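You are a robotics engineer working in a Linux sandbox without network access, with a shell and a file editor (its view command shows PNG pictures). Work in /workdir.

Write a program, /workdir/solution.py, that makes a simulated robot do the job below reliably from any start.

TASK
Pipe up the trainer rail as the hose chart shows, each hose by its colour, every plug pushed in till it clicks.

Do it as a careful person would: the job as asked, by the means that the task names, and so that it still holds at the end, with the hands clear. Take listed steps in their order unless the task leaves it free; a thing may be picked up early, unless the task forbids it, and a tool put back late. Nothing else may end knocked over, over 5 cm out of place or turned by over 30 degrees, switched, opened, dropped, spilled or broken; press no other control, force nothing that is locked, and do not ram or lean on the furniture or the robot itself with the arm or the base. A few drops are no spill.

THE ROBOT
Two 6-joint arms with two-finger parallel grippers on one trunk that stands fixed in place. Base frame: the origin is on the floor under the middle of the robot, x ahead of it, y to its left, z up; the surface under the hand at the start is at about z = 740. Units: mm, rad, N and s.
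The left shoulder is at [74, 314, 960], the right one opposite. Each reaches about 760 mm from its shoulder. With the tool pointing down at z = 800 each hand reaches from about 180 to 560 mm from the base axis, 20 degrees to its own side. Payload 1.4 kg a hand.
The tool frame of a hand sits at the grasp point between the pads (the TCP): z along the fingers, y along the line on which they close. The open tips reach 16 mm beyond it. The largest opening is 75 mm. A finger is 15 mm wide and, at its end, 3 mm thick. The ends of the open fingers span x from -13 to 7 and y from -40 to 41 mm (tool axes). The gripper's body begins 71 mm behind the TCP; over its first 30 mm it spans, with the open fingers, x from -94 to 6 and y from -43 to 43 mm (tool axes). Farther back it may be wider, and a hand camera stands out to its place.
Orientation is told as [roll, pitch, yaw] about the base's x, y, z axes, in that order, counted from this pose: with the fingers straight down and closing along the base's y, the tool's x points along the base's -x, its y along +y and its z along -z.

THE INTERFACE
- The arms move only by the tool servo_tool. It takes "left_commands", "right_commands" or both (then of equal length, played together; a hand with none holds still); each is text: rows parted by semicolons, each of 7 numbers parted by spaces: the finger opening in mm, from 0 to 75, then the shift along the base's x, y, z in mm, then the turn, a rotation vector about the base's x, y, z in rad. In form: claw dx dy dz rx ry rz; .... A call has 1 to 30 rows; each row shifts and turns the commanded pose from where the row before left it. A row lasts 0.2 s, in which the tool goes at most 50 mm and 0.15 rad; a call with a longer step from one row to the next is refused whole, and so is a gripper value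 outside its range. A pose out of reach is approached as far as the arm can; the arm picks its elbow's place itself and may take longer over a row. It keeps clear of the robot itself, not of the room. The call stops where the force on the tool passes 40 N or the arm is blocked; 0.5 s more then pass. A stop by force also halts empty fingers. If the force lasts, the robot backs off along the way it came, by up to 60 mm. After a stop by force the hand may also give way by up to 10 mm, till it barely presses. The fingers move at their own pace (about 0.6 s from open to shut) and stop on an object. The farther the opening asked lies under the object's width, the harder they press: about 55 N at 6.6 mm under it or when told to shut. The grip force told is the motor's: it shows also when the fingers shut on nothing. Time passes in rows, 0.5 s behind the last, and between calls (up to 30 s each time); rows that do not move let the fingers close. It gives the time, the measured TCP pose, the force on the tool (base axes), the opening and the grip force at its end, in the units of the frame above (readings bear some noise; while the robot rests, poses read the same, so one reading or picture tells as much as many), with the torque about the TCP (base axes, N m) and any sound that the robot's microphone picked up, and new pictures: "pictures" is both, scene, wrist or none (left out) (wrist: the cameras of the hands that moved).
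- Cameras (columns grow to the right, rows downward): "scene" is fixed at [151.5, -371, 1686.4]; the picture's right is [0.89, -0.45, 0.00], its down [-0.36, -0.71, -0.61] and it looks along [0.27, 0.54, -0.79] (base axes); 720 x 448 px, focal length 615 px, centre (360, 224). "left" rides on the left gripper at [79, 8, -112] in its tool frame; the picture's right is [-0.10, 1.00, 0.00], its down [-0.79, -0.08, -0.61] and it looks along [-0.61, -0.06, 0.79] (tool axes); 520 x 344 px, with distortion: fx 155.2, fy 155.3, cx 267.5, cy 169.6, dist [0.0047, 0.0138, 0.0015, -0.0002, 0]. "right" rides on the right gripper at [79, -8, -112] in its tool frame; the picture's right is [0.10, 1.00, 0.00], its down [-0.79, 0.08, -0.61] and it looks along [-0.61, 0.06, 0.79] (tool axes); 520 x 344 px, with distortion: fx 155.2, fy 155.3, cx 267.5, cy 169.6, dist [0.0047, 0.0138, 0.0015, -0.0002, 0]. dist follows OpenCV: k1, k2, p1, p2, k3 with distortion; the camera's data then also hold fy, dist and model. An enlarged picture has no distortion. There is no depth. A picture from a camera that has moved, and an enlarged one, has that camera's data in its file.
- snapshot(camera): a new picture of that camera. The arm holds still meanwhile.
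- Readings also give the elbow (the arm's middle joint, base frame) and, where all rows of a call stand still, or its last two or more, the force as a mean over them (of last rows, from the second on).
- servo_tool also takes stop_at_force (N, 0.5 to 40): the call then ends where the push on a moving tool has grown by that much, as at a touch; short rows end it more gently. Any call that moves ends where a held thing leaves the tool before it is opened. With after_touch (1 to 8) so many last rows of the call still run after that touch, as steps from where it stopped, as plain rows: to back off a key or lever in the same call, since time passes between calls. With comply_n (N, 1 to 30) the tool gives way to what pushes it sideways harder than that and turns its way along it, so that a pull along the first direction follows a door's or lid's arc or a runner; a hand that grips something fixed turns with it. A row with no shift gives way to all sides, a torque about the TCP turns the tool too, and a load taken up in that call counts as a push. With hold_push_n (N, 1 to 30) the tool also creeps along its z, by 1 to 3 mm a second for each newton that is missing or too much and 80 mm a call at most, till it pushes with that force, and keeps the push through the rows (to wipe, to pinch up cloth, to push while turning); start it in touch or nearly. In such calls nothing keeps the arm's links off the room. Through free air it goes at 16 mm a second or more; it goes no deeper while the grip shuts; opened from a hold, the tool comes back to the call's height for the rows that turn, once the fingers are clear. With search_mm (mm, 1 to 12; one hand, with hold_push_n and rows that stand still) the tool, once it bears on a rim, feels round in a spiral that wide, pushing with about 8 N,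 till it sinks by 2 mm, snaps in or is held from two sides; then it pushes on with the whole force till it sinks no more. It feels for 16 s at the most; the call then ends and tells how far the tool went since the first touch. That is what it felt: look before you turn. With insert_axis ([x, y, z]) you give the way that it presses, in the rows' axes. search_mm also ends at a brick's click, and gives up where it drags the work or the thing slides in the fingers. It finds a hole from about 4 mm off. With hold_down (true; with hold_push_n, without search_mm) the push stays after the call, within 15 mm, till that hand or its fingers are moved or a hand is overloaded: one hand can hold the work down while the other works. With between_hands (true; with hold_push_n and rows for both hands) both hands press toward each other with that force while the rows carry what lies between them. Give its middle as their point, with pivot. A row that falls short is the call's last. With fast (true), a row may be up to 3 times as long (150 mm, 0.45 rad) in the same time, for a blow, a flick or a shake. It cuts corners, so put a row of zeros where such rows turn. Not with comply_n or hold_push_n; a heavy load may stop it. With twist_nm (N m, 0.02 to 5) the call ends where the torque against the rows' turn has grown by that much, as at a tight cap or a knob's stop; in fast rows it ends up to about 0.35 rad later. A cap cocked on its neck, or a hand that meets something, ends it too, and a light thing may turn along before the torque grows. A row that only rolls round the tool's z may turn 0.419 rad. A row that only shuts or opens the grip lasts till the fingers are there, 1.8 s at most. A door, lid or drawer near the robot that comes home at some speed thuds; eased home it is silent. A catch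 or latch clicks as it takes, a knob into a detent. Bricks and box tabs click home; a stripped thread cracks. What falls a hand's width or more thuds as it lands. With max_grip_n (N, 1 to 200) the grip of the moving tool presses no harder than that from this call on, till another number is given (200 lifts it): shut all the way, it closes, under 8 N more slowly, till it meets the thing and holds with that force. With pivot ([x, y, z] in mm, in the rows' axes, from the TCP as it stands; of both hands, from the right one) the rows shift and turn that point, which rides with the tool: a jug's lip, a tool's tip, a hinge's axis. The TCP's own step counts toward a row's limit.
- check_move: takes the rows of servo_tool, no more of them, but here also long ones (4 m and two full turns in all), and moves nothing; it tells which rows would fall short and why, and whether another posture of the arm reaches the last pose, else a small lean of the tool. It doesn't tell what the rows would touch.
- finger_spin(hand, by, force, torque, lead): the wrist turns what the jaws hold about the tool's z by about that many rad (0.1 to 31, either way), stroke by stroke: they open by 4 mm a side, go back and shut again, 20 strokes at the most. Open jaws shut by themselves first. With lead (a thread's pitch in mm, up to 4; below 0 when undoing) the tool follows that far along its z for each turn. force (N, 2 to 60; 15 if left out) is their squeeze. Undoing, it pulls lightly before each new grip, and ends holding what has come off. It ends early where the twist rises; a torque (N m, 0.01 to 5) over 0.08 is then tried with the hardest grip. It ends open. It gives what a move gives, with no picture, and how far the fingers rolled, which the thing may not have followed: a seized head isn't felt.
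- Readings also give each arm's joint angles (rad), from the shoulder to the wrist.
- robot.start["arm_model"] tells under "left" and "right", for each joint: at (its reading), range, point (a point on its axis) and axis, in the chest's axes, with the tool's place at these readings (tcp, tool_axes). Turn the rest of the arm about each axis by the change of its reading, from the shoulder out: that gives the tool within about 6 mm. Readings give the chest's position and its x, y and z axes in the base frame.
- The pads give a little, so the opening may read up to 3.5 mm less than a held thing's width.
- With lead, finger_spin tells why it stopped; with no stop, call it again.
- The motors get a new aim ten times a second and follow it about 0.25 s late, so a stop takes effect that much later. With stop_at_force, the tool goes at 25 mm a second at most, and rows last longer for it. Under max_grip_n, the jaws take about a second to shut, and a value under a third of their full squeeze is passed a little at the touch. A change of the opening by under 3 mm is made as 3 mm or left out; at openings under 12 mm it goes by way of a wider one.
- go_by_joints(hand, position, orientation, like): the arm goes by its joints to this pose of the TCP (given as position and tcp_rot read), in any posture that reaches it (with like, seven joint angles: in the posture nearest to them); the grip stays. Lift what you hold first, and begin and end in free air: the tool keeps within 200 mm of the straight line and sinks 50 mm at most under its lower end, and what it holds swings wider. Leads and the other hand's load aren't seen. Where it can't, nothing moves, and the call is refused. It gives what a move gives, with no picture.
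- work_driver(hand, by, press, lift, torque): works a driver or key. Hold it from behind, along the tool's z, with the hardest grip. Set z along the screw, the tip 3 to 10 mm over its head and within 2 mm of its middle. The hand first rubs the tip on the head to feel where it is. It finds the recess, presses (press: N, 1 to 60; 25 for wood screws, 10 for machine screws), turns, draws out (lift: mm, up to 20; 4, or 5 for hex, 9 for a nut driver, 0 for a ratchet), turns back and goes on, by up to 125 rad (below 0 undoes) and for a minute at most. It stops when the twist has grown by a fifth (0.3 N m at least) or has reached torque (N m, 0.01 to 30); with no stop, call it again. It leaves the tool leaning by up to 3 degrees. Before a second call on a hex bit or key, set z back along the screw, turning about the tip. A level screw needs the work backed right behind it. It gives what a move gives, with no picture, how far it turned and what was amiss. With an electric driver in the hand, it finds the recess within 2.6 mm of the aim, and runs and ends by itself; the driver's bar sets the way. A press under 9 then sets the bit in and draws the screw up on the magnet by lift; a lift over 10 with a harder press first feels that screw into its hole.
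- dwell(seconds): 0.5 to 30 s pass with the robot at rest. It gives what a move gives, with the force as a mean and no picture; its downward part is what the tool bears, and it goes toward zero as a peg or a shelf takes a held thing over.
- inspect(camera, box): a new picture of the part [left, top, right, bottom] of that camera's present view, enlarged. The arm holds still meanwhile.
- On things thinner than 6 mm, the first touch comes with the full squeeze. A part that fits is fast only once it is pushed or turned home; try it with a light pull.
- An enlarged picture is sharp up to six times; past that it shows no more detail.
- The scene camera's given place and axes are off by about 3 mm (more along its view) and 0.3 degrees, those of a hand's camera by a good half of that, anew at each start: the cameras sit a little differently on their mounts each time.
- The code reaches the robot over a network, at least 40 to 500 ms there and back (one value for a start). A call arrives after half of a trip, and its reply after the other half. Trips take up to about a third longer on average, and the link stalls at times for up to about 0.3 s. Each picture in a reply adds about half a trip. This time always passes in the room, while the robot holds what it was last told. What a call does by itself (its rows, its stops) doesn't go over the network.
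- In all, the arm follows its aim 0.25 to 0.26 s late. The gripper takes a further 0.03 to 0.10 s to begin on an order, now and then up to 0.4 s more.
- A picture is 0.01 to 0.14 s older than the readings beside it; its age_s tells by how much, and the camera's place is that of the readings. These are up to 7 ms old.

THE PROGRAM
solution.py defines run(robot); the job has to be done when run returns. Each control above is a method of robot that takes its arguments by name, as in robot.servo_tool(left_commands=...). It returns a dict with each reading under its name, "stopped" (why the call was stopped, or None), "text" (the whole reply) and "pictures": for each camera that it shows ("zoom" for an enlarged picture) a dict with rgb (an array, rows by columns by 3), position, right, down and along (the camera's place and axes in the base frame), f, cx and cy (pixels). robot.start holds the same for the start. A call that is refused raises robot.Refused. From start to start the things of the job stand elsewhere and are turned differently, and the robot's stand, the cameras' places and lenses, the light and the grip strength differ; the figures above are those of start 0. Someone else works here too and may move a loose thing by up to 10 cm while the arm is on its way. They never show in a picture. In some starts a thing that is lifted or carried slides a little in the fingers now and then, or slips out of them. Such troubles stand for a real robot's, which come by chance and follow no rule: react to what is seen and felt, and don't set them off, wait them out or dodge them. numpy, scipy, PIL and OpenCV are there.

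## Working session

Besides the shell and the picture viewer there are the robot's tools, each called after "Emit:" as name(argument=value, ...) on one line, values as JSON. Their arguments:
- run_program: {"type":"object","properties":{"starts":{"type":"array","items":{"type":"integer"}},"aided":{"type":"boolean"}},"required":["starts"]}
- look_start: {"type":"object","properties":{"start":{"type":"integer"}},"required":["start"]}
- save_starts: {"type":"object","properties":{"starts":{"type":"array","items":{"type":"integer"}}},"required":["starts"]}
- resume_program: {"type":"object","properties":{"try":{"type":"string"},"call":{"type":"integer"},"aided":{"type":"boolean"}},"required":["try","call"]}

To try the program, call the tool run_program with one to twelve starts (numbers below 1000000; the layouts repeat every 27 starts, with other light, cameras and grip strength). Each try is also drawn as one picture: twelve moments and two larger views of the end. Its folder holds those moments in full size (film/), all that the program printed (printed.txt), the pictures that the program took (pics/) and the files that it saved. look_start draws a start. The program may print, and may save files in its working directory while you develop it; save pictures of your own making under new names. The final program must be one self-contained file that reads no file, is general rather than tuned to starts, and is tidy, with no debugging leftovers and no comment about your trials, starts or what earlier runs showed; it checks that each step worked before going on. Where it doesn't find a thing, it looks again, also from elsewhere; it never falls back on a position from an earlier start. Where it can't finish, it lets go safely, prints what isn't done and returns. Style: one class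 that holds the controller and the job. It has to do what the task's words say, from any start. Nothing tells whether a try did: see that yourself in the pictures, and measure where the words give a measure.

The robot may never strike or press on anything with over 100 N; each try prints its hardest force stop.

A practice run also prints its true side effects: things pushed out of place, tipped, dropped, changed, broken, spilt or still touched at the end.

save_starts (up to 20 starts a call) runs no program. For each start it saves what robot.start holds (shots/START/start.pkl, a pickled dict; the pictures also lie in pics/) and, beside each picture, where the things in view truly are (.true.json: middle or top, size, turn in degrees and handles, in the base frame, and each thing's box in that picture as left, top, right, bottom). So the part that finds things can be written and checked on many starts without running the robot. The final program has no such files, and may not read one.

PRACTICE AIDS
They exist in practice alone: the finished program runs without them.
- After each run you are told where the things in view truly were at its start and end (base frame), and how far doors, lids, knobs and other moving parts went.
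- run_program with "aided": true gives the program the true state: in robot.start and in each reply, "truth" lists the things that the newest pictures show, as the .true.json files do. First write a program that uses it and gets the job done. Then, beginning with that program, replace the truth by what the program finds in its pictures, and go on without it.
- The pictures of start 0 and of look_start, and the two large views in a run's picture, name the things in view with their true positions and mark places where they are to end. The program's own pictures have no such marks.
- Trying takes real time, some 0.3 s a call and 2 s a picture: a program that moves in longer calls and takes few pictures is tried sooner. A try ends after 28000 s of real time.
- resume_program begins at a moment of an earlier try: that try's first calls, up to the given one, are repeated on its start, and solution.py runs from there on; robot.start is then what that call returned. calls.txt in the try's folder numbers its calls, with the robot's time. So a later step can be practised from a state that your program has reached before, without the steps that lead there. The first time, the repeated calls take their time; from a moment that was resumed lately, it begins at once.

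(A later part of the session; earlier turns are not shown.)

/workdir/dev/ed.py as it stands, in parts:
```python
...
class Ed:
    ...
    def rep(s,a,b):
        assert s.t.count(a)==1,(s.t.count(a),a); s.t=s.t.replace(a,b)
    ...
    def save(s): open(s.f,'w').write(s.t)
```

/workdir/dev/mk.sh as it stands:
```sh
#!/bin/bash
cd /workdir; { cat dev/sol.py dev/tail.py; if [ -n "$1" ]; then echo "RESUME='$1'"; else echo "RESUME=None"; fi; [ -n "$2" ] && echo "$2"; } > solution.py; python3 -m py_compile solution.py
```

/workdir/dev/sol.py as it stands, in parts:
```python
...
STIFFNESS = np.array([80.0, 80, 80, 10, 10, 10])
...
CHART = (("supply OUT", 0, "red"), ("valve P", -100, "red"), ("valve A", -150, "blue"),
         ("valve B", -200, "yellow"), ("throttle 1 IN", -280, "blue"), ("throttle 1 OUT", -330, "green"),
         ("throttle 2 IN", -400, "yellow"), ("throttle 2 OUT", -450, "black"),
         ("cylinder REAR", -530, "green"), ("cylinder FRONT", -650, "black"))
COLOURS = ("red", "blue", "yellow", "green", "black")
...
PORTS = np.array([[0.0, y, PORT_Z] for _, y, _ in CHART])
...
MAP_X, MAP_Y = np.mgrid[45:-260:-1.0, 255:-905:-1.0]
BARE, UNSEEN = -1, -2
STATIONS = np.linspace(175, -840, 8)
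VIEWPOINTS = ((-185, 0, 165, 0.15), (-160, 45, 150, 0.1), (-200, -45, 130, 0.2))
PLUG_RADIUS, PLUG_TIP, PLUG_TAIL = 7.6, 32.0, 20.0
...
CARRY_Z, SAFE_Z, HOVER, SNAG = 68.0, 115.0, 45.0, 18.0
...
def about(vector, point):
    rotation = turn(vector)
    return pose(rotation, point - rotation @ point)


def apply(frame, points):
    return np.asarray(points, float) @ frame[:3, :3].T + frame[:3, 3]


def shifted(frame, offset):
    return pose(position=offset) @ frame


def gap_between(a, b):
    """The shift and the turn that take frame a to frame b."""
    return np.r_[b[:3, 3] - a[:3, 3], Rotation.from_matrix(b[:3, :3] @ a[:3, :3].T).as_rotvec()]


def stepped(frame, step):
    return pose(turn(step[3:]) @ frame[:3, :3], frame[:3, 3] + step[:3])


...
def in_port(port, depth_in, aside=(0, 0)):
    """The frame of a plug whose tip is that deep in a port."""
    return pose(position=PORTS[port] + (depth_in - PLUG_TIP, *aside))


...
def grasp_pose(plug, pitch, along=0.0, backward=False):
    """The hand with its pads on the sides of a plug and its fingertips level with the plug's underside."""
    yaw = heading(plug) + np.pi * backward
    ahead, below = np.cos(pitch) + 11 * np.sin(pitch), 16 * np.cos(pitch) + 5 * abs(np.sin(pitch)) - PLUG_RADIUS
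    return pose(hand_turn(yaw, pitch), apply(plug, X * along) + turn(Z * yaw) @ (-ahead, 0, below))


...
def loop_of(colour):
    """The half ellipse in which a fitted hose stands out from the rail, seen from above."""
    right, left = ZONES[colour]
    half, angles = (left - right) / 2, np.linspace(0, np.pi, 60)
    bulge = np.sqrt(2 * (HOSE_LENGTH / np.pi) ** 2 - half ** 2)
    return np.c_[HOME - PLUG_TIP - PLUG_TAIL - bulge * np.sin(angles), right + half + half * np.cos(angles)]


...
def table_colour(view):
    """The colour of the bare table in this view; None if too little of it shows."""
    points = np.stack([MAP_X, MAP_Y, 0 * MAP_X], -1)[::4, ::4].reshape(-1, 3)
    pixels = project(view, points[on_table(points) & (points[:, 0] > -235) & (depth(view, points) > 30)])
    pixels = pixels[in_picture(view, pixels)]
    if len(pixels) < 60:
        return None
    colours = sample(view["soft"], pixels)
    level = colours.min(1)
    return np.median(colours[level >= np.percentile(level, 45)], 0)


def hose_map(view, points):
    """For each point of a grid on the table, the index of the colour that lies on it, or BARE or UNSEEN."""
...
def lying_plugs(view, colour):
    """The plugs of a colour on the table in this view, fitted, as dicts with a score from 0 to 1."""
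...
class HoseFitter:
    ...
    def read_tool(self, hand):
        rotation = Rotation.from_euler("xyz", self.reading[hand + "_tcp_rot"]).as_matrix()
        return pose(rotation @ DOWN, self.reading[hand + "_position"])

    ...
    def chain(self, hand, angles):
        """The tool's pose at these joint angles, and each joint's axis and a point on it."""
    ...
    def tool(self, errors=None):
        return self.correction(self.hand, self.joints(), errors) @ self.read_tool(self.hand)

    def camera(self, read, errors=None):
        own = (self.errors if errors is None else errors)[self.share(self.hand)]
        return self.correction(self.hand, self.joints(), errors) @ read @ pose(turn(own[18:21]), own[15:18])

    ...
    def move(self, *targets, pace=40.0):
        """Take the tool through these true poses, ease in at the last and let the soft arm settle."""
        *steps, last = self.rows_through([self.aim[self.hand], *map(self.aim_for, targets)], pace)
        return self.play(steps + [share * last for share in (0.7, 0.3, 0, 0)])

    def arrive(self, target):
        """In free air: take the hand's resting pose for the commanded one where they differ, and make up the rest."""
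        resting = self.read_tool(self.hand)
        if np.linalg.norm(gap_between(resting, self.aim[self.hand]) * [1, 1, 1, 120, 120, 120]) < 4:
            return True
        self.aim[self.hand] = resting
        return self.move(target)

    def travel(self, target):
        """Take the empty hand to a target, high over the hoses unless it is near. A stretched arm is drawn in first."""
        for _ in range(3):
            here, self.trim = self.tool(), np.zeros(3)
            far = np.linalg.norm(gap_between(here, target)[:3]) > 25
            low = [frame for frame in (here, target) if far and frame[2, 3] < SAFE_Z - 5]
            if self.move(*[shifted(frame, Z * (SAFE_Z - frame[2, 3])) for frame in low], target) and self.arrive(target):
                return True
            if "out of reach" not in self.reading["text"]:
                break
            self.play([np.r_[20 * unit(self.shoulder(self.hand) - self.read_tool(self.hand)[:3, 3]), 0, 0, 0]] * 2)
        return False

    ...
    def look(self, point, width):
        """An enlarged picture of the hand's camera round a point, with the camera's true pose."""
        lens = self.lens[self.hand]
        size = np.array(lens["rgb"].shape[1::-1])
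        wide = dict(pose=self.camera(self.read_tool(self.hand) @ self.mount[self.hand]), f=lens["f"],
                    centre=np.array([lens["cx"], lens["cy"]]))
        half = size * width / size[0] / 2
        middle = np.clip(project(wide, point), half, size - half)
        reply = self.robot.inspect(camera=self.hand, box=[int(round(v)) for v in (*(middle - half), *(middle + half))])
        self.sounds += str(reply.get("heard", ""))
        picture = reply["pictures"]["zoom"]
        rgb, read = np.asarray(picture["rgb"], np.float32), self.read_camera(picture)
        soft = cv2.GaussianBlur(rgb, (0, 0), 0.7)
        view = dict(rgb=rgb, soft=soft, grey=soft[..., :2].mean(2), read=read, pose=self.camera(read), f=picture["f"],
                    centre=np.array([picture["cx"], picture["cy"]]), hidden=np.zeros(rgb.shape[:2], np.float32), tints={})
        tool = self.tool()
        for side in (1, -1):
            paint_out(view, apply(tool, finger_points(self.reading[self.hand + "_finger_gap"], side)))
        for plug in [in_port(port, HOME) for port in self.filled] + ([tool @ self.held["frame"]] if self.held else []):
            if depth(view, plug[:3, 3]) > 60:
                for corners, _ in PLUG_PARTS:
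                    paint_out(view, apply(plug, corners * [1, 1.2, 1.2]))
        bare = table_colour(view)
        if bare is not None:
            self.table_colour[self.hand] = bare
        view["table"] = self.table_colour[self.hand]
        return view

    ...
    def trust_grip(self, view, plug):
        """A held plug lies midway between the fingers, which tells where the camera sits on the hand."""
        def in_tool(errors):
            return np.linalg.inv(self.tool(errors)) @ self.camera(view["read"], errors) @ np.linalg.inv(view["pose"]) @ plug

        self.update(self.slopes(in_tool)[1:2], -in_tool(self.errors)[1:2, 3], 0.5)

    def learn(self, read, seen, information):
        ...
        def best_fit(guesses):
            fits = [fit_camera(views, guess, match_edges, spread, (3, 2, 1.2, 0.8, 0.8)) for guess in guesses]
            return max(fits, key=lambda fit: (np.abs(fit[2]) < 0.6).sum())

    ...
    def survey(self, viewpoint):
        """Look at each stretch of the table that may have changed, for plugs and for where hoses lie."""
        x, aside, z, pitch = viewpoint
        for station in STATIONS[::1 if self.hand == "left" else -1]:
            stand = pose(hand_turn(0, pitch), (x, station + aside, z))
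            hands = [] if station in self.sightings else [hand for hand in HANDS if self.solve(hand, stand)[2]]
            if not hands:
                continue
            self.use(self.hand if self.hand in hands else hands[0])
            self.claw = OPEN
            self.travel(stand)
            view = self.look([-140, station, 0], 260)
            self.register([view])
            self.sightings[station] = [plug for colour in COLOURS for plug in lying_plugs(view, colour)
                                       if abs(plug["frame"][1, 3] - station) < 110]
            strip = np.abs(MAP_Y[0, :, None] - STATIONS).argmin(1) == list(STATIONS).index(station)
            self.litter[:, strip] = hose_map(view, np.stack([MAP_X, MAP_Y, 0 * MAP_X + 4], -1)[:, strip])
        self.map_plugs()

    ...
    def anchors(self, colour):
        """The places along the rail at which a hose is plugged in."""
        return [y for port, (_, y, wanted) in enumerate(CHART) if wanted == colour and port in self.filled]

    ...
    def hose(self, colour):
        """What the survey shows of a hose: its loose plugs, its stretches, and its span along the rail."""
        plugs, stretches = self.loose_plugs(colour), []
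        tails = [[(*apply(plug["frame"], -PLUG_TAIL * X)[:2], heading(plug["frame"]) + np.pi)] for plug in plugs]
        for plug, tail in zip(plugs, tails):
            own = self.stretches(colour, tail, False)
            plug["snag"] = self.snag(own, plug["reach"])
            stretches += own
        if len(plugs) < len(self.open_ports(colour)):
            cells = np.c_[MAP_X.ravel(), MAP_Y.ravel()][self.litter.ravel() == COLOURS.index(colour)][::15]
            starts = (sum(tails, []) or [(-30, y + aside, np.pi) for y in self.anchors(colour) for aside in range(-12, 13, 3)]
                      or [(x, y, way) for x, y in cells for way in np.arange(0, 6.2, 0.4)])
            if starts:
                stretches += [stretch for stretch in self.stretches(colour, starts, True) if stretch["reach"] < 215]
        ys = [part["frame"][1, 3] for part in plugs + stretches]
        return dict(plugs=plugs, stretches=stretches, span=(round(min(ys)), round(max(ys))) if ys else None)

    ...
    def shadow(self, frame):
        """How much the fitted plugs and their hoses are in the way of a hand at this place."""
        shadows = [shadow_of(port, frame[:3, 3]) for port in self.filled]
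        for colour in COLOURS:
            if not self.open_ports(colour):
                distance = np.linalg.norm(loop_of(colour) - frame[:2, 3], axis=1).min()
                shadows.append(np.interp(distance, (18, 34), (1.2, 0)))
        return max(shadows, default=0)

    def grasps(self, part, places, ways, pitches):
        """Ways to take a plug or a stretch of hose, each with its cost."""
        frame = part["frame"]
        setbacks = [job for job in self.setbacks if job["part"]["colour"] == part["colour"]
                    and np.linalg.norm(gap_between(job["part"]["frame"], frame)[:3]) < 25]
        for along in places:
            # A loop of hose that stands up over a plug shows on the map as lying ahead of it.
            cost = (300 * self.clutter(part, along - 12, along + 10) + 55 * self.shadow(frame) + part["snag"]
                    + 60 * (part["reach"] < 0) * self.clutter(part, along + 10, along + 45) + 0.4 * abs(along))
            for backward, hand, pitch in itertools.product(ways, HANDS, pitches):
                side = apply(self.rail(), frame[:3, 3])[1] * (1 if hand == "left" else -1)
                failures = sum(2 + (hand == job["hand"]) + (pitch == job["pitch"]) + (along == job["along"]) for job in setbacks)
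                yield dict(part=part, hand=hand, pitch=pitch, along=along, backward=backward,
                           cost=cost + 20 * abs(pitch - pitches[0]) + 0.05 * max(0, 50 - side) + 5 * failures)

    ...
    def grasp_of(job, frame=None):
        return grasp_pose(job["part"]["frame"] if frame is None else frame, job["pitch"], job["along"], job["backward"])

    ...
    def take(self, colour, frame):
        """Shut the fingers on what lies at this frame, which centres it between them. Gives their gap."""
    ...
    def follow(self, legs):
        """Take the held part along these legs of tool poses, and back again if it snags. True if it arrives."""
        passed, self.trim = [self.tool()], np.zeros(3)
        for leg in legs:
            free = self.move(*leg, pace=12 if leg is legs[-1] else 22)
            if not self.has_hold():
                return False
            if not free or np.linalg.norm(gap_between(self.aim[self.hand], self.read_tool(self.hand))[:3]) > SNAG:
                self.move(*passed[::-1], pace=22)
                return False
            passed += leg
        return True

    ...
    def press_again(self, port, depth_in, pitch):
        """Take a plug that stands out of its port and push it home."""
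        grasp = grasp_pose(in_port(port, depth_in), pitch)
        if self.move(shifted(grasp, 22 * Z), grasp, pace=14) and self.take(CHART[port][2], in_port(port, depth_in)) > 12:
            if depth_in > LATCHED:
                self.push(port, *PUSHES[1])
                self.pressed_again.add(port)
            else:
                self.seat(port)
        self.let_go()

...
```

View /workdir/dev/m.png

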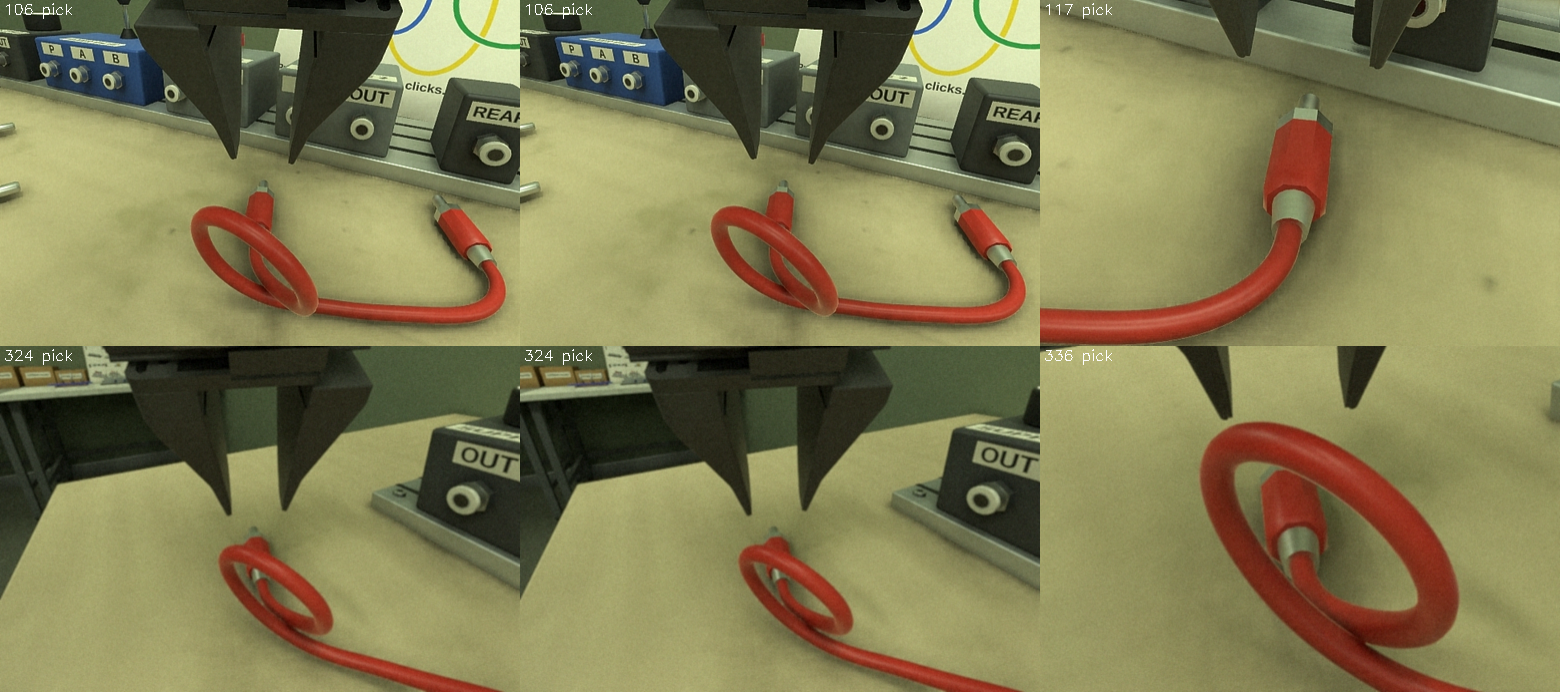

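```bash
cd /workdir/dev; awk '/JOB black \(-91 -678/,/SETBACK/' ../runs/035_start87/log.txt | cut -c1-200 | head -60; awk '/SETBACK/{f=1} f' ../runs/035_start87/log.txt | head -24 | cut -c1-220; echo; awk '/JOB black \(-96 -731/,/SETBACK/' ../runs/035_start125/log.txt | cut -c1-200; echo;  awk '/JOB green \(-102 -538/{f=1} f' ../runs/035_start89/log.txt | head -40| cut -c1-200
```

```text
[184 373s] JOB black (-91 -678 7 a-22) right P 0.62 along 0  -> 7 cost 2 cpu 0.5
[191 389s]   pick True reg 29/30 d0.5 gap 14.1 tool (-96 -675 17 a158) pad [1.5, -0.0, 0.4]
[197 399s]   watch [-19.0, -1.4, 1.0] share 0.43 reg 203/218 d0.7 pad [1.4, -1.0, 0.1] P 0.61 trim [0.0, 0.0, 0.0]
[200 403s]   watch [-8.6, -1.0, 1.1] share 0.43 reg 188/197 d0.5 pad [1.3, -1.0, 0.1] P 0.58 trim [0.0, 0.0, 0.0]
[203 408s]   watch [-1.9, -0.1, -3.5] share 0.45 reg 180/194 d1.1 pad [1.2, -1.0, 0.4] P 0.56 trim [0.0, 0.7, -0.8]
[206 413s]   watch [-1.6, 0.4, -0.1] share 0.44 reg 189/200 d1.3 pad [1.4, -0.8, 0.8] P 0.57 trim [0.0, 0.8, 1.3]
[209 418s]   watch [-1.3, -0.9, 0.2] share 0.44 reg 180/195 d0.9 pad [1.2, -0.5, 0.7] P 0.57 trim [0.0, 0.5, 1.4]
[212 423s]   watch [-1.6, 0.7, -2.3] share 0.45 reg 189/201 d0.9 pad [1.4, -1.1, 0.7] P 0.57 trim [0.0, 1.1, 1.3]
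[215 428s]   watch [-1.4, -0.6, 0.1] share 0.44 reg 180/194 d0.8 pad [1.5, -1.1, 1.1] P 0.57 trim [0.0, 0.7, 2.9]
[218 433s]   watch [2.8, -1.3, 2.4] share 0.43 reg 185/194 d0.7 pad [1.2, -1.4, 0.3] P 0.56 trim [0.0, 1.1, 4.2]
[221 438s]   watch [7.1, -0.1, 1.9] share 0.38 reg 182/197 d0.6 pad [1.5, -1.5, 1.3] P 0.55 trim [0.0, 2.0, 2.1]
[222 444s]   push (21, -4, 0) False tip [6.9, -0.9, 1.0]
[224 444s]   watch [6.8, -2.0, 1.7] share 0.39 reg 187/202 d0.7 pad [1.1, -0.9, 0.7] P 0.56 trim [0.0, 2.0, 2.1]
[227 449s]   watch [7.0, -2.1, 2.1] share 0.44 reg 178/193 d0.9 pad [0.9, -1.2, 0.7] P 0.55 trim [0.0, 4.1, 0.9]
[230 454s]   watch [6.7, -2.0, 1.5] share 0.42 reg 185/198 d0.7 pad [1.1, -1.0, 0.8] P 0.57 trim [0.0, 4.1, -0.6]
[231 463s]   push (21, -4, 0.04) False tip [7.9, -1.9, 0.3]
[233 463s]   watch [8.2, -2.1, 1.8] share 0.45 reg 180/194 d0.6 pad [1.4, -1.7, 0.8] P 0.54 trim [0.0, 4.1, -0.6]
[236 468s]   watch [7.1, -2.2, 1.9] share 0.45 reg 178/191 d1.2 pad [1.2, -0.9, 0.9] P 0.54 trim [0.0, 5.6, 1.0]
[239 473s]   watch [6.8, -2.1, 1.6] share 0.42 reg 177/194 d1.7 pad [1.0, -0.4, 0.7] P 0.55 trim [0.0, 7.2, -0.4]
[240 478s]   servo peck lag [-0.0, -9.0, 4.0] F [1.6, -0.8, 2.5] []
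[242 478s]   watch [6.7, -2.1, 2.2] share 0.40 reg 182/194 d2.0 pad [1.2, -0.5, 1.4] P 0.53 trim [0.0, 8.6, -2.5]
[243 483s]   servo peck lag [1.0, -13.0, 6.0] F [0.8, 0.6, 4.3] []
[245 483s]   watch [7.8, -2.0, 1.6] share 0.38 reg 183/192 d1.6 pad [1.1, -2.0, 1.2] P 0.53 trim [0.0, 10.1, -4.0]
[251 498s]   SETBACK
[251 498s]   SETBACK
[251 498s] --- state 12
[259 512s] plugs red[91, 220](-93 218 8 a-5)(-76 107 7 a9) blu[-112, 46](-171 46 6 a35)(-114 -64 8 a31) yel[-173, -24](-71 -173 7 a-27)(-18 -70 6 a-31)<blu bla[-616, -444](-143 -616 6 a-17)(-166 -444 6 a15) missing 0
[259 512s] JOB yellow (-71 -173 7 a-27) left P 0.5 along 0  -> 6 cost 0 cpu 0.5
[266 528s]   pick True reg 268/269 d0.6 gap 14.1 tool (-78 -169 18 a152) pad [0.3, -0.0, -0.0]
[272 539s]   watch [-19.7, -0.0, -1.9] share 0.83 reg 184/196 d1.0 pad [0.6, 0.1, 0.6] P 0.51 trim [0.0, 0.0, 0.0]
[275 542s]   watch [-7.8, 2.3, -0.9] share 0.92 reg 200/217 d0.3 pad [0.8, 0.3, 0.6] P 0.51 trim [0.0, 0.0, 0.0]
[278 547s]   watch [8.4, 0.2, 0.5] share 0.90 reg 184/196 d0.5 pad [1.2, 0.7, 1.1] P 0.51 trim [0.0, -1.6, 0.6]
[279 553s]   servo push lag [1.0, 1.0, -1.0] F [-1.2, 2.1, -1.8] ['heard: snap']
[279 553s]   push (21, -4, 0) True tip [13.5, -0.2, 0.1]
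[285 561s]   depth 6 14.7 share 1.00 reg 279/285 d1.0
[285 561s] --- state 14
[295 580s] plugs red[91, 220](-93 218 8 a-5)(-76 107 7 a9) blu[-263, 31](-121 -263 7 a-46)(-168 31 7 a64) yel[-346, -161](-65 -161 7 a48)<blu bla[-616, -442](-143 -616 6 a-17)(-166 -442 7 a16) missing 0
[295 580s] JOB yellow (-65 -161 7 a48) left P 0.5 along 0  -> 3 cost 0 cpu 0.1
[301 591s]   pick True reg 95/97 d0.5 gap 14.3 tool (-70 -166 18 a-134) pad [0.3, 0.0, 0.3]
[306 599s]   watch [-21.1, -2.9, -1.6] share 0.75 reg 258/275 d1.1 pad [0.6, 0.3, 0.5] P 0.51 trim [0.0, 0.0, 0.0]
[309 602s]   watch [-8.9, -0.1, -0.5] share 0.83 reg 246/273 d0.2 pad [0.6, 0.1, 0.4] P 0.51 trim [0.0, 0.0, 0.0]
[312 607s]   watch [7.6, 0.2, 0.6] share 0.83 reg 234/247 d0.6 pad [0.6, 0.6, 0.5] P 0.51 trim [0.0, 0.1, 0.3]
[313 614s]   servo push lag [2.0, -1.0, 0.0] F [1.4, -1.7, 2.2] ['heard: snap']
[313 614s]   push (21, -4, 0) True tip [14.2, 0.1, 0.7]
[318 619s]   depth 3 15.0 share 0.99 reg 318/322 d0.5
[318 619s] --- state 16
[326 634s] plugs red[91, 220](-93 218 8 a-5)(-76 107 7 a9) blu[-253, 31](-87 -253 6 a-40)(-168 31 7 a64) bla[-616, -442](-143 -616 6 a-17)(-166 -442 7 a16) missing 0
[326 634s] JOB blue (-168 31 7 a64) left P 0.5 along 0  -> 2 cost 12 cpu 0.6

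[426 681s] JOB black (-96 -731 6 a2) right P 0.5 along 0  -> 7 cost 0 cpu 0.5
[431 690s]   pick True reg 24/28 d0.3 gap 14.0 tool (-98 -731 18 a-179) pad [4.5, -0.0, 0.6]
[438 701s]   watch [-15.6, 0.4, -2.2] share 0.71 reg 124/136 d1.0 pad [4.7, -0.0, 0.9] P 0.51 trim [0.0, 0.0, 0.0]
[444 714s]   SETBACK

[407 693s] JOB green (-102 -538 5 a-56) right P 0.5 along 13  -> (-170 -538 8 a0) cost 51 cpu 0.3
[412 702s]   pick True reg 52/52 d0.6 gap 14.0 tool (-101 -545 18 a125) pad [12.5, -0.0, 1.4]
[414 707s]   servo carry lag [40.0, 7.0, 20.0] F [8.3, 1.3, -2.5] []
[415 712s]   carry FAILED gap 14.0
[417 715s]   SETBACK
[417 715s] --- state 24
[426 734s] plugs gre[-537, -346](-104 -537 6 a-55)<bla missing 0
[426 734s] JOB green (-148 -476 8 a-48) right P 0.15 along r55  -> (-145 -496 8 a0) cost 60 cpu 0.3
[432 747s]   pick True reg 51/51 d0.8 gap 4.3 tool (-150 -474 18 a128) pad [-0.2, -0.0, -0.6]
[437 759s] --- state 26
[444 773s] plugs gre[-514, -337](-95 -514 6 a-45)<bla missing 0
[444 773s] JOB green (-95 -514 6 a-45) right P 0.62 along 0  -> 8 cost 57 cpu 0.3
[450 786s]   pick True reg 46/56 d0.9 gap 14.0 tool (-102 -509 18 a135) pad [-1.4, 0.0, 2.5]
[455 794s]   watch [-18.6, 0.3, 0.5] share 0.65 reg 118/133 d0.9 pad [-1.5, 0.3, 2.7] P 0.60 trim [0.0, 0.0, 0.0]
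[458 796s]   watch [-7.2, 0.1, 0.6] share 0.65 reg 110/121 d0.2 pad [-1.5, 0.3, 2.6] P 0.60 trim [0.0, 0.0, 0.0]
[461 801s]   watch [4.1, -0.1, -0.4] share 0.67 reg 101/121 d0.5 pad [-1.6, 0.6, 2.3] P 0.61 trim [0.0, -0.1, -0.4]
[462 807s]   servo push lag [4.0, 1.0, 0.0] F [3.1, 1.8, 0.0] ['heard: snap']
[462 807s]   push (21, -4, 0) True tip [16.8, 0.0, 0.3]
[467 812s]   depth 8 15.0 share 0.91 reg 136/146 d0.8
[470 816s]   depth 9 15.3 share 0.62 reg 72/79 d0.2
[473 820s]   depth 8 15.0 share 0.90 reg 144/150 d0.2
[476 824s]   depth 7 15.1 share 0.83 reg 190/196 d0.4
[479 827s]   depth 6 15.2 share 1.00 reg 218/219 d0.8
[483 837s]   depth 5 15.2 share 0.96 reg 258/260 d0.5
[487 842s]   depth 4 14.9 share 0.96 reg 263/268 d0.4
[490 845s]   depth 3 14.7 share 0.99 reg 233/236 d0.2
[493 849s]   depth 2 15.4 share 0.61 reg 246/251 d0.4
[496 852s]   depth 1 15.2 share 0.99 reg 213/213 d0.1
[499 856s]   depth 0 15.4 share 0.98 reg 144/144 d0.4
[501 861s] filled 10 setbacks 1 shifts 4 sounds snapsnapsnapsnapsnapsnapsnapsnapsnapsnap cpu 40
```

```bash
cd /workdir/dev; python3 vw.py 035_start87 calls 190 196 199 217 220 244
```

```text
(no output)
```

View /workdir/dev/m.png

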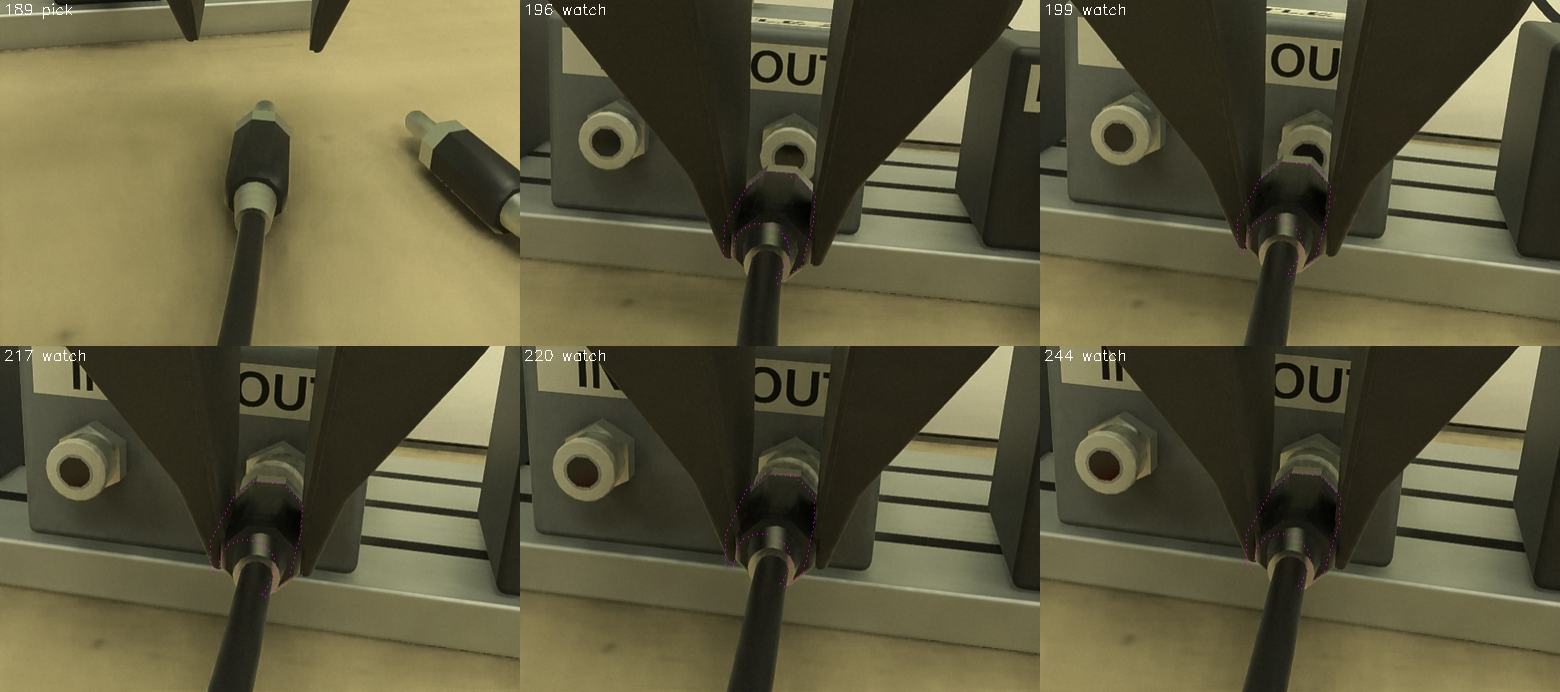

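```bash
cd /workdir/dev; cp sol.py sol_v5.py; awk 'length>120{print FILENAME":"FNR": "length": "$0}' sol.py; python3 - <<'E'
import ast,re
src=open('sol.py').read(); t=ast.parse(src)
names=set()
for n in ast.walk(t):
    if isinstance(n,(ast.FunctionDef,ast.ClassDef)): names.add(n.name)
for n in t.body:
    if isinstance(n,ast.Assign):
        for x in ast.walk(n.targets[0]):
            if isinstance(x,ast.Name): names.add(x.id)
for n in sorted(names):
    c=len(re.findall(r'\b%s\b'%n,src))
    if c<2: print('unused',n)
E
python3 -m pyflakes sol.py 2>&1 | head; cat ed.py
```

```text
sol.py:149: 127:     lifted, over = (shifted(frame, Z * (CARRY_Z - frame[2, 3])) for frame in (free, shifted(end, X * min(0, -70 - end[0, 3]))))
sol.py:547: 121:     """A plug between the fingers, and the share of its border that fits. It counts as slipped only on clear evidence."""
sol.py:571: 122:     on, beside = (np.array([(x, y, -4) for x in range(-9, 10, 3) for y in ys], float) for ys in ((-1.5, 0, 1.5), (-7, 7)))
sol.py:871: 121:             if self.move(*[shifted(frame, Z * (SAFE_Z - frame[2, 3])) for frame in low], target) and self.arrive(target):
sol.py:913: 122:                     centre=np.array([picture["cx"], picture["cy"]]), hidden=np.zeros(rgb.shape[:2], np.float32), tints={})
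sol.py:948: 124:             return np.linalg.inv(self.tool(errors)) @ self.camera(view["read"], errors) @ np.linalg.inv(view["pose"]) @ plug
sol.py:976: 122:             seen, information, misses = best_fit([about(Y * 0.04 * k, PORTS[0]) @ seen for k in (0, -1, 1, -2, 2, -3, 3)])
sol.py:987: 121:         """Find the rail and learn this arm's errors by looking at it from several poses; start over if they disagree."""
sol.py:1025: 129:                 along, aside, _ = apply(np.linalg.inv(plug["frame"]), np.stack([MAP_X, MAP_Y, 0 * MAP_X], -1)).transpose(2, 0, 1)
sol.py:1026: 121:                 inside = np.abs(aside) < np.interp(along, (-PLUG_TAIL, -12, 17, 18, PLUG_TIP), (4, 6, 7, 3.5, 3.5), 0, 0)
sol.py:1084: 126:             starts = (sum(tails, []) or [(-30, y + aside, np.pi) for y in self.anchors(colour) for aside in range(-12, 13, 3)]
sol.py:1127: 129:                 failures = sum(2 + (hand == job["hand"]) + (pitch == job["pitch"]) + (along == job["along"]) for job in setbacks)
sol.py:1155: 121:                     failures = sum(other.get("port") == port and other["hand"] == job["hand"] for other in self.setbacks)
sol.py:1197: 123:         """The cheapest way to lift a loose hose, and lay it in a slot: by its middle unless it is curled, or by a plug."""
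sol.py:1235: 127:         covers = {(stretch["under"], colour) for colour in spans for stretch in hoses[colour]["stretches"] if stretch["under"]}
sol.py:1252: 133:         seen = [(np.linalg.norm(gap_between(frame, plug["frame"])[:3]), plug["frame"]) for plug in lying_plugs(view, part["colour"])]
sol.py:1278: 123:         lowered = shifted(self.grasp_of(job, frame), -Z * (3 if by_hose else np.clip(frame[2, 3] - PLUG_RADIUS + 1, 1, 4)))
sol.py:1308: 122:         """Bring the held part low over the table to this frame, first drawing it out from under what lies on its plug."""
sol.py:1321: 123:         """Look at the held plug before its port. Gives its tip's place from the port's mouth, or None if it isn't seen."""
sol.py:1334: 121:         """Commanded poses under which the soft arm pushes the plug, that deep in a port, with these forces and leans."""
sol.py:1340: 124:         return [about(to_read[:3, :3] @ lean, pivot) @ self.chain(self.hand, angles + torques @ force / STIFFNESS)[0] @ rest
sol.py:1423: 121:         if self.move(shifted(grasp, 22 * Z), grasp, pace=14) and self.take(CHART[port][2], in_port(port, depth_in)) > 12:
unused __init__
python3.13: No module named pyflakes
import re
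class Ed:
    def __init__(s,f='/workdir/dev/sol.py'): s.f=f; s.t=open(f).read()
    def rep(s,a,b):
        assert s.t.count(a)==1,(s.t.count(a),a); s.t=s.t.replace(a,b)
    def fn(s,name,new):
        """replace a function or method by name"""
        m=re.search(r'(?m)^( *)(@staticmethod\n *)?def %s\('%name,s.t); assert m,name
        ind=len(m[1]); rest=s.t[m.end():]
        e=re.search(r'\n\n+(?= {0,%d}\S)'%ind,rest)
        end=m.end()+(e.start() if e else len(rest))
        if new.strip(): s.t=s.t[:m.start()]+new.strip('\n').rstrip()+s.t[end:]
        else: s.t=s.t[:m.start()]+s.t[end:].lstrip('\n')
    def save(s): open(s.f,'w').write(s.t)
```

```bash
cd /workdir/dev; python3 - <<'E'
from ed import Ed
e=Ed()
e.rep('''    lifted, over = (shifted(frame, Z * (CARRY_Z - frame[2, 3])) for frame in (free, shifted(end, X * min(0, -70 - end[0, 3]))))
''','''    lifted, over = at_height(free, CARRY_Z), at_height(shifted(end, X * min(0, -70 - end[0, 3])), CARRY_Z)
''')
e.rep('''def gap_between(a, b):''','''def at_height(frame, z):
    return shifted(frame, Z * (z - frame[2, 3]))


def gap_between(a, b):''')
e.rep('''def stepped(frame, step):''','''def distance(a, b):
    return np.linalg.norm(a[:3, 3] - b[:3, 3])


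def stepped(frame, step):''')
e.rep('''"""A plug between the fingers, and the share of its border that fits. It counts as slipped only on clear evidence."""''',
      '''"""A plug between the fingers and the share of its border that fits. A slip needs clear evidence."""''')
e.rep('''    on, beside = (np.array([(x, y, -4) for x in range(-9, 10, 3) for y in ys], float) for ys in ((-1.5, 0, 1.5), (-7, 7)))
''','''    on, beside = ([(x, y, -4) for x in range(-9, 10, 3) for y in ys] for ys in ((-1.5, 0, 1.5), (-7, 7)))
''')
e.rep('''            far = np.linalg.norm(gap_between(here, target)[:3]) > 25
            low = [frame for frame in (here, target) if far and frame[2, 3] < SAFE_Z - 5]
            if self.move(*[shifted(frame, Z * (SAFE_Z - frame[2, 3])) for frame in low], target) and self.arrive(target):
''','''            low = [frame for frame in (here, target) if distance(here, target) > 25 and frame[2, 3] < SAFE_Z - 5]
            if self.move(*[at_height(frame, SAFE_Z) for frame in low], target) and self.arrive(target):
''')
e.rep('''        view = dict(rgb=rgb, soft=soft, grey=soft[..., :2].mean(2), read=read, pose=self.camera(read), f=picture["f"],
                    centre=np.array([picture["cx"], picture["cy"]]), hidden=np.zeros(rgb.shape[:2], np.float32), tints={})
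''','''        view = dict(rgb=rgb, soft=soft, grey=soft[..., :2].mean(2), tints={}, hidden=np.zeros_like(soft[..., 0]),
                    read=read, pose=self.camera(read), f=picture["f"], centre=np.array([picture["cx"], picture["cy"]]))
''')
e.rep('''        def in_tool(errors):
            return np.linalg.inv(self.tool(errors)) @ self.camera(view["read"], errors) @ np.linalg.inv(view["pose"]) @ plug

''','''        def in_tool(errors):
            return np.linalg.inv(self.tool(errors)) @ self.camera(view["read"], errors) @ in_camera

        in_camera = np.linalg.inv(view["pose"]) @ plug
''')
e.rep('''            seen, information, misses = best_fit([about(Y * 0.04 * k, PORTS[0]) @ seen for k in (0, -1, 1, -2, 2, -3, 3)])
''','''            tilts = 0.04 * np.array([0, -1, 1, -2, 2, -3, 3])
            seen, information, misses = best_fit([about(Y * tilt, PORTS[0]) @ seen for tilt in tilts])
''')
e.rep('''"""Find the rail and learn this arm's errors by looking at it from several poses; start over if they disagree."""''',
      '''"""Find the rail and learn this arm's errors from several views of it; start over if they disagree."""''')
e.rep('''                along, aside, _ = apply(np.linalg.inv(plug["frame"]), np.stack([MAP_X, MAP_Y, 0 * MAP_X], -1)).transpose(2, 0, 1)
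                inside = np.abs(aside) < np.interp(along, (-PLUG_TAIL, -12, 17, 18, PLUG_TIP), (4, 6, 7, 3.5, 3.5), 0, 0)
                self.litter[inside & (self.litter == BARE)] = index
''','''                along, aside, _ = apply(np.linalg.inv(plug["frame"]), MAP_POINTS).transpose(2, 0, 1)
                half = np.interp(along, (-PLUG_TAIL, -12, 17, 18, PLUG_TIP), (4, 6, 7, 3.5, 3.5), 0, 0)
                self.litter[(np.abs(aside) < half) & (self.litter == BARE)] = index
''')
e.rep('''BARE, UNSEEN = -1, -2
''','''MAP_POINTS = np.stack([MAP_X, MAP_Y, 0 * MAP_X], -1)
BARE, UNSEEN = -1, -2
''')
e.rep('''    points = np.stack([MAP_X, MAP_Y, 0 * MAP_X], -1)[::4, ::4].reshape(-1, 3)''','''    points = MAP_POINTS[::4, ::4].reshape(-1, 3)''')
e.rep('''hose_map(view, np.stack([MAP_X, MAP_Y, 0 * MAP_X + 4], -1)[:, strip])''','''hose_map(view, MAP_POINTS[:, strip] + 4 * Z)''')
e.rep('''            cells = np.c_[MAP_X.ravel(), MAP_Y.ravel()][self.litter.ravel() == COLOURS.index(colour)][::15]
            starts = (sum(tails, []) or [(-30, y + aside, np.pi) for y in self.anchors(colour) for aside in range(-12, 13, 3)]
                      or [(x, y, way) for x, y in cells for way in np.arange(0, 6.2, 0.4)])
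''','''            cells = MAP_POINTS[self.litter == COLOURS.index(colour)][::15]
            starts = (sum(tails, [])
                      or [(-30, y + aside, np.pi) for y in self.anchors(colour) for aside in range(-12, 13, 3)]
                      or [(x, y, way) for x, y, _ in cells for way in np.arange(0, 6.2, 0.4)])
''')
e.rep('''        setbacks = [job for job in self.setbacks if job["part"]["colour"] == part["colour"]
                    and np.linalg.norm(gap_between(job["part"]["frame"], frame)[:3]) < 25]
''','''        setbacks = [job for job in self.setbacks
                    if job["part"]["colour"] == part["colour"] and distance(job["part"]["frame"], frame) < 25]
''')
e.rep('''                failures = sum(2 + (hand == job["hand"]) + (pitch == job["pitch"]) + (along == job["along"]) for job in setbacks)
''','''                failures = sum(2 + (hand == job["hand"]) + (pitch == job["pitch"]) + (along == job["along"])
                               for job in setbacks)
''')
e.rep('''                    failures = sum(other.get("port") == port and other["hand"] == job["hand"] for other in self.setbacks)
''','''                    failures = sum(past.get("port") == port and past["hand"] == job["hand"] for past in self.setbacks)
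''')
e.rep('''"""The cheapest way to lift a loose hose, and lay it in a slot: by its middle unless it is curled, or by a plug."""''',
      '''"""The cheapest way to lift a loose hose into a slot: by a plug or, unless it is curled, by its middle."""''')
e.rep('''        covers = {(stretch["under"], colour) for colour in spans for stretch in hoses[colour]["stretches"] if stretch["under"]}
''','''        covers = {(stretch["under"], colour)
                  for colour in spans for stretch in hoses[colour]["stretches"] if stretch["under"]}
''')
e.rep('''        seen = [(np.linalg.norm(gap_between(frame, plug["frame"])[:3]), plug["frame"]) for plug in lying_plugs(view, part["colour"])]
        return min([entry for entry in seen if entry[0] < 40], key=lambda entry: entry[0], default=(0, None))[1]
''','''        near = [plug["frame"] for plug in lying_plugs(view, part["colour"]) if distance(plug["frame"], frame) < 40]
        return min(near, key=lambda seen: distance(seen, frame), default=None)
''')
e.rep('''        lowered = shifted(self.grasp_of(job, frame), -Z * (3 if by_hose else np.clip(frame[2, 3] - PLUG_RADIUS + 1, 1, 4)))
''','''        deeper = 3 if by_hose else np.clip(frame[2, 3] - PLUG_RADIUS + 1, 1, 4)
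        lowered = shifted(self.grasp_of(job, frame), -Z * deeper)
''')
e.rep('''"""Bring the held part low over the table to this frame, first drawing it out from under what lies on its plug."""''',
      '''"""Bring the held part low over the table to this frame, first drawing it out from under what covers it."""''')
e.rep('''"""Look at the held plug before its port. Gives its tip's place from the port's mouth, or None if it isn't seen."""''',
      '''"""The held plug's tip as seen from its port's mouth; None if the plug isn't seen."""''')
e.rep('''"""Commanded poses under which the soft arm pushes the plug, that deep in a port, with these forces and leans."""''',
      '''"""Commanded poses at which the soft arm pushes the plug, that deep in a port, with these forces and leans."""''')
e.rep('''        return [about(to_read[:3, :3] @ lean, pivot) @ self.chain(self.hand, angles + torques @ force / STIFFNESS)[0] @ rest
                for force, lean in zip(forces, leans)]
''','''        bent = [self.chain(self.hand, angles + torques @ force / STIFFNESS)[0] @ rest for force in forces]
        return [about(to_read[:3, :3] @ lean, pivot) @ aim for aim, lean in zip(bent, leans)]
''')
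e.rep('''        grasp = grasp_pose(in_port(port, depth_in), pitch)
        if self.move(shifted(grasp, 22 * Z), grasp, pace=14) and self.take(CHART[port][2], in_port(port, depth_in)) > 12:
''','''        plug = in_port(port, depth_in)
        grasp = grasp_pose(plug, pitch)
        if self.move(shifted(grasp, 22 * Z), grasp, pace=14) and self.take(CHART[port][2], plug) > 12:
''')
e.rep('''                distance = np.linalg.norm(loop_of(colour) - frame[:2, 3], axis=1).min()
                shadows.append(np.interp(distance, (18, 34), (1.2, 0)))
''','''                nearest = np.linalg.norm(loop_of(colour) - frame[:2, 3], axis=1).min()
                shadows.append(np.interp(nearest, (18, 34), (1.2, 0)))
''')
e.rep('''            if not free or np.linalg.norm(gap_between(self.aim[self.hand], self.read_tool(self.hand))[:3]) > SNAG:''',
      '''            if not free or distance(self.aim[self.hand], self.read_tool(self.hand)) > SNAG:''')
e.save()
E
awk 'length>120{print FILENAME":"FNR": "length": "$0}' sol.py; grep -n "distance" sol.py; python3 -c "
import numpy as np
a=np.zeros((4,5,3),np.float32); z=np.zeros_like(a[...,0]); print(z.flags['C_CONTIGUOUS'], z.dtype)"; cat pl.py | head -40
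```

```text
107:def distance(a, b):
453:    thickness = cv2.distanceTransform((tint(view, colour) > 0.5).astype(np.uint8), cv2.DIST_L2, 5)
543:    A held plug shows too little of its border to tell its distance, so it is only moved across the line of sight.
878:            low = [frame for frame in (here, target) if distance(here, target) > 25 and frame[2, 3] < SAFE_Z - 5]
1131:                    if job["part"]["colour"] == part["colour"] and distance(job["part"]["frame"], frame) < 25]
1265:        near = [plug["frame"] for plug in lying_plugs(view, part["colour"]) if distance(plug["frame"], frame) < 40]
1266:        return min(near, key=lambda seen: distance(seen, frame), default=None)
1315:            if not free or distance(self.aim[self.hand], self.read_tool(self.hand)) > SNAG:
True float32
"""plans for all layouts from truth"""
from sol import *
import pickle,json,glob,time
R=pickle.load(open('rails.pkl','rb'))
for n in range(27):
    T={}
    for f in glob.glob(f'../shots/{n}/pics/*.true.json'):
        for t in json.load(open(f))['things']: T[(t['name'],tuple(t['centre']))]=t
    x0,y0,a=R[n]; ys={}; r=110 if x0>520 else 145; L=(-y0-r,-y0+r)
    for t in T.values():
        c=t['name'].split()[0]
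        if c in COLOURS: ys.setdefault(c,[]).extend([t['centre'][1]-y0] if 'plug' in t['name'] else [q[1]-y0 for q in t.get('corners',[])][:0]+[t['centre'][1]-y0-45,t['centre'][1]-y0+45])
    spans={c:(round(min(v)),round(max(v))) for c,v in ys.items()}; out=[]; t0=time.time()
    while spans and len(out)<14:
        c,s=first_step(spans,set(),L,{})
        if s is None: t=trouble(c,spans,set(),L); out.append(c[:3].upper()+('!%d'%t if t else '')); del spans[c]
        else: out.append('%s>%d'%(c[:3],s)); spans[c]=(s-55,s+57)
    print(n,' '.join(out),'%.1fs'%(time.time()-t0))
```

```bash
cd /workdir/dev; cat off.py | head -40; ./mk.sh "" ""; tail -3 ../solution.py; df -h /workdir | tail -1; du -sh ../runs
```

```text
"""offline: plan from a saved survey"""
from an4 import *
import sol,time
class Fake:
    def __init__(s): s.start=pickle.load(open('../shots/0/start.pkl','rb'))
place=lambda F:'(%.0f %.0f a%.0f)'%(*F[:2,3],np.degrees(heading(F)))
def restore(run,k):
    D=load(run); st=D['states'][k+1]; s=HoseFitter(Fake()); s.__dict__.update(D['fixed']); s.__dict__.update(st); s.litter=litter_of(D,st['calls'])
    return s
def show(job):
    return job and (job['part']['colour'],place(job['part']['frame']),job['part']['reach'],job['hand'],job['pitch'],job['backward'],job.get('port'),job.get('slot'),job.get('yaw'),'spot' in job and place(job['spot']),round(job['cost']))
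if __name__=='__main__':
  for run,k in [a.split(':') for a in sys.argv[1:]]:
    s=restore(run,int(k))
    if run<'027':
        s.setbacks=[]; s.shifts=[]
        for f in s.sightings.values():
            for p in f: p['reach']=-20.
    s.map_plugs(); t=time.time(); H={c:s.hose(c) for c in COLOURS if s.open_ports(c)}; t1=time.time()
    print(run,k,{c:(h['span'],{x['under'] for x in h['stretches']}-{None}) for c,h in H.items()})
    print('   ',show(s.next_job(H,False)),'%.1f %.1f'%(t1-t,time.time()-t1))
    finally:
        s.note('filled', len(s.filled), 'setbacks', len(s.setbacks), 'shifts', len(s.shifts), 'sounds', s.sounds, 'cpu %.0f' % time.process_time(), loud=True); s.dump()
RESUME=None
/dev/vda        252G   11G   72G  13% /
8.4G	../runs
```

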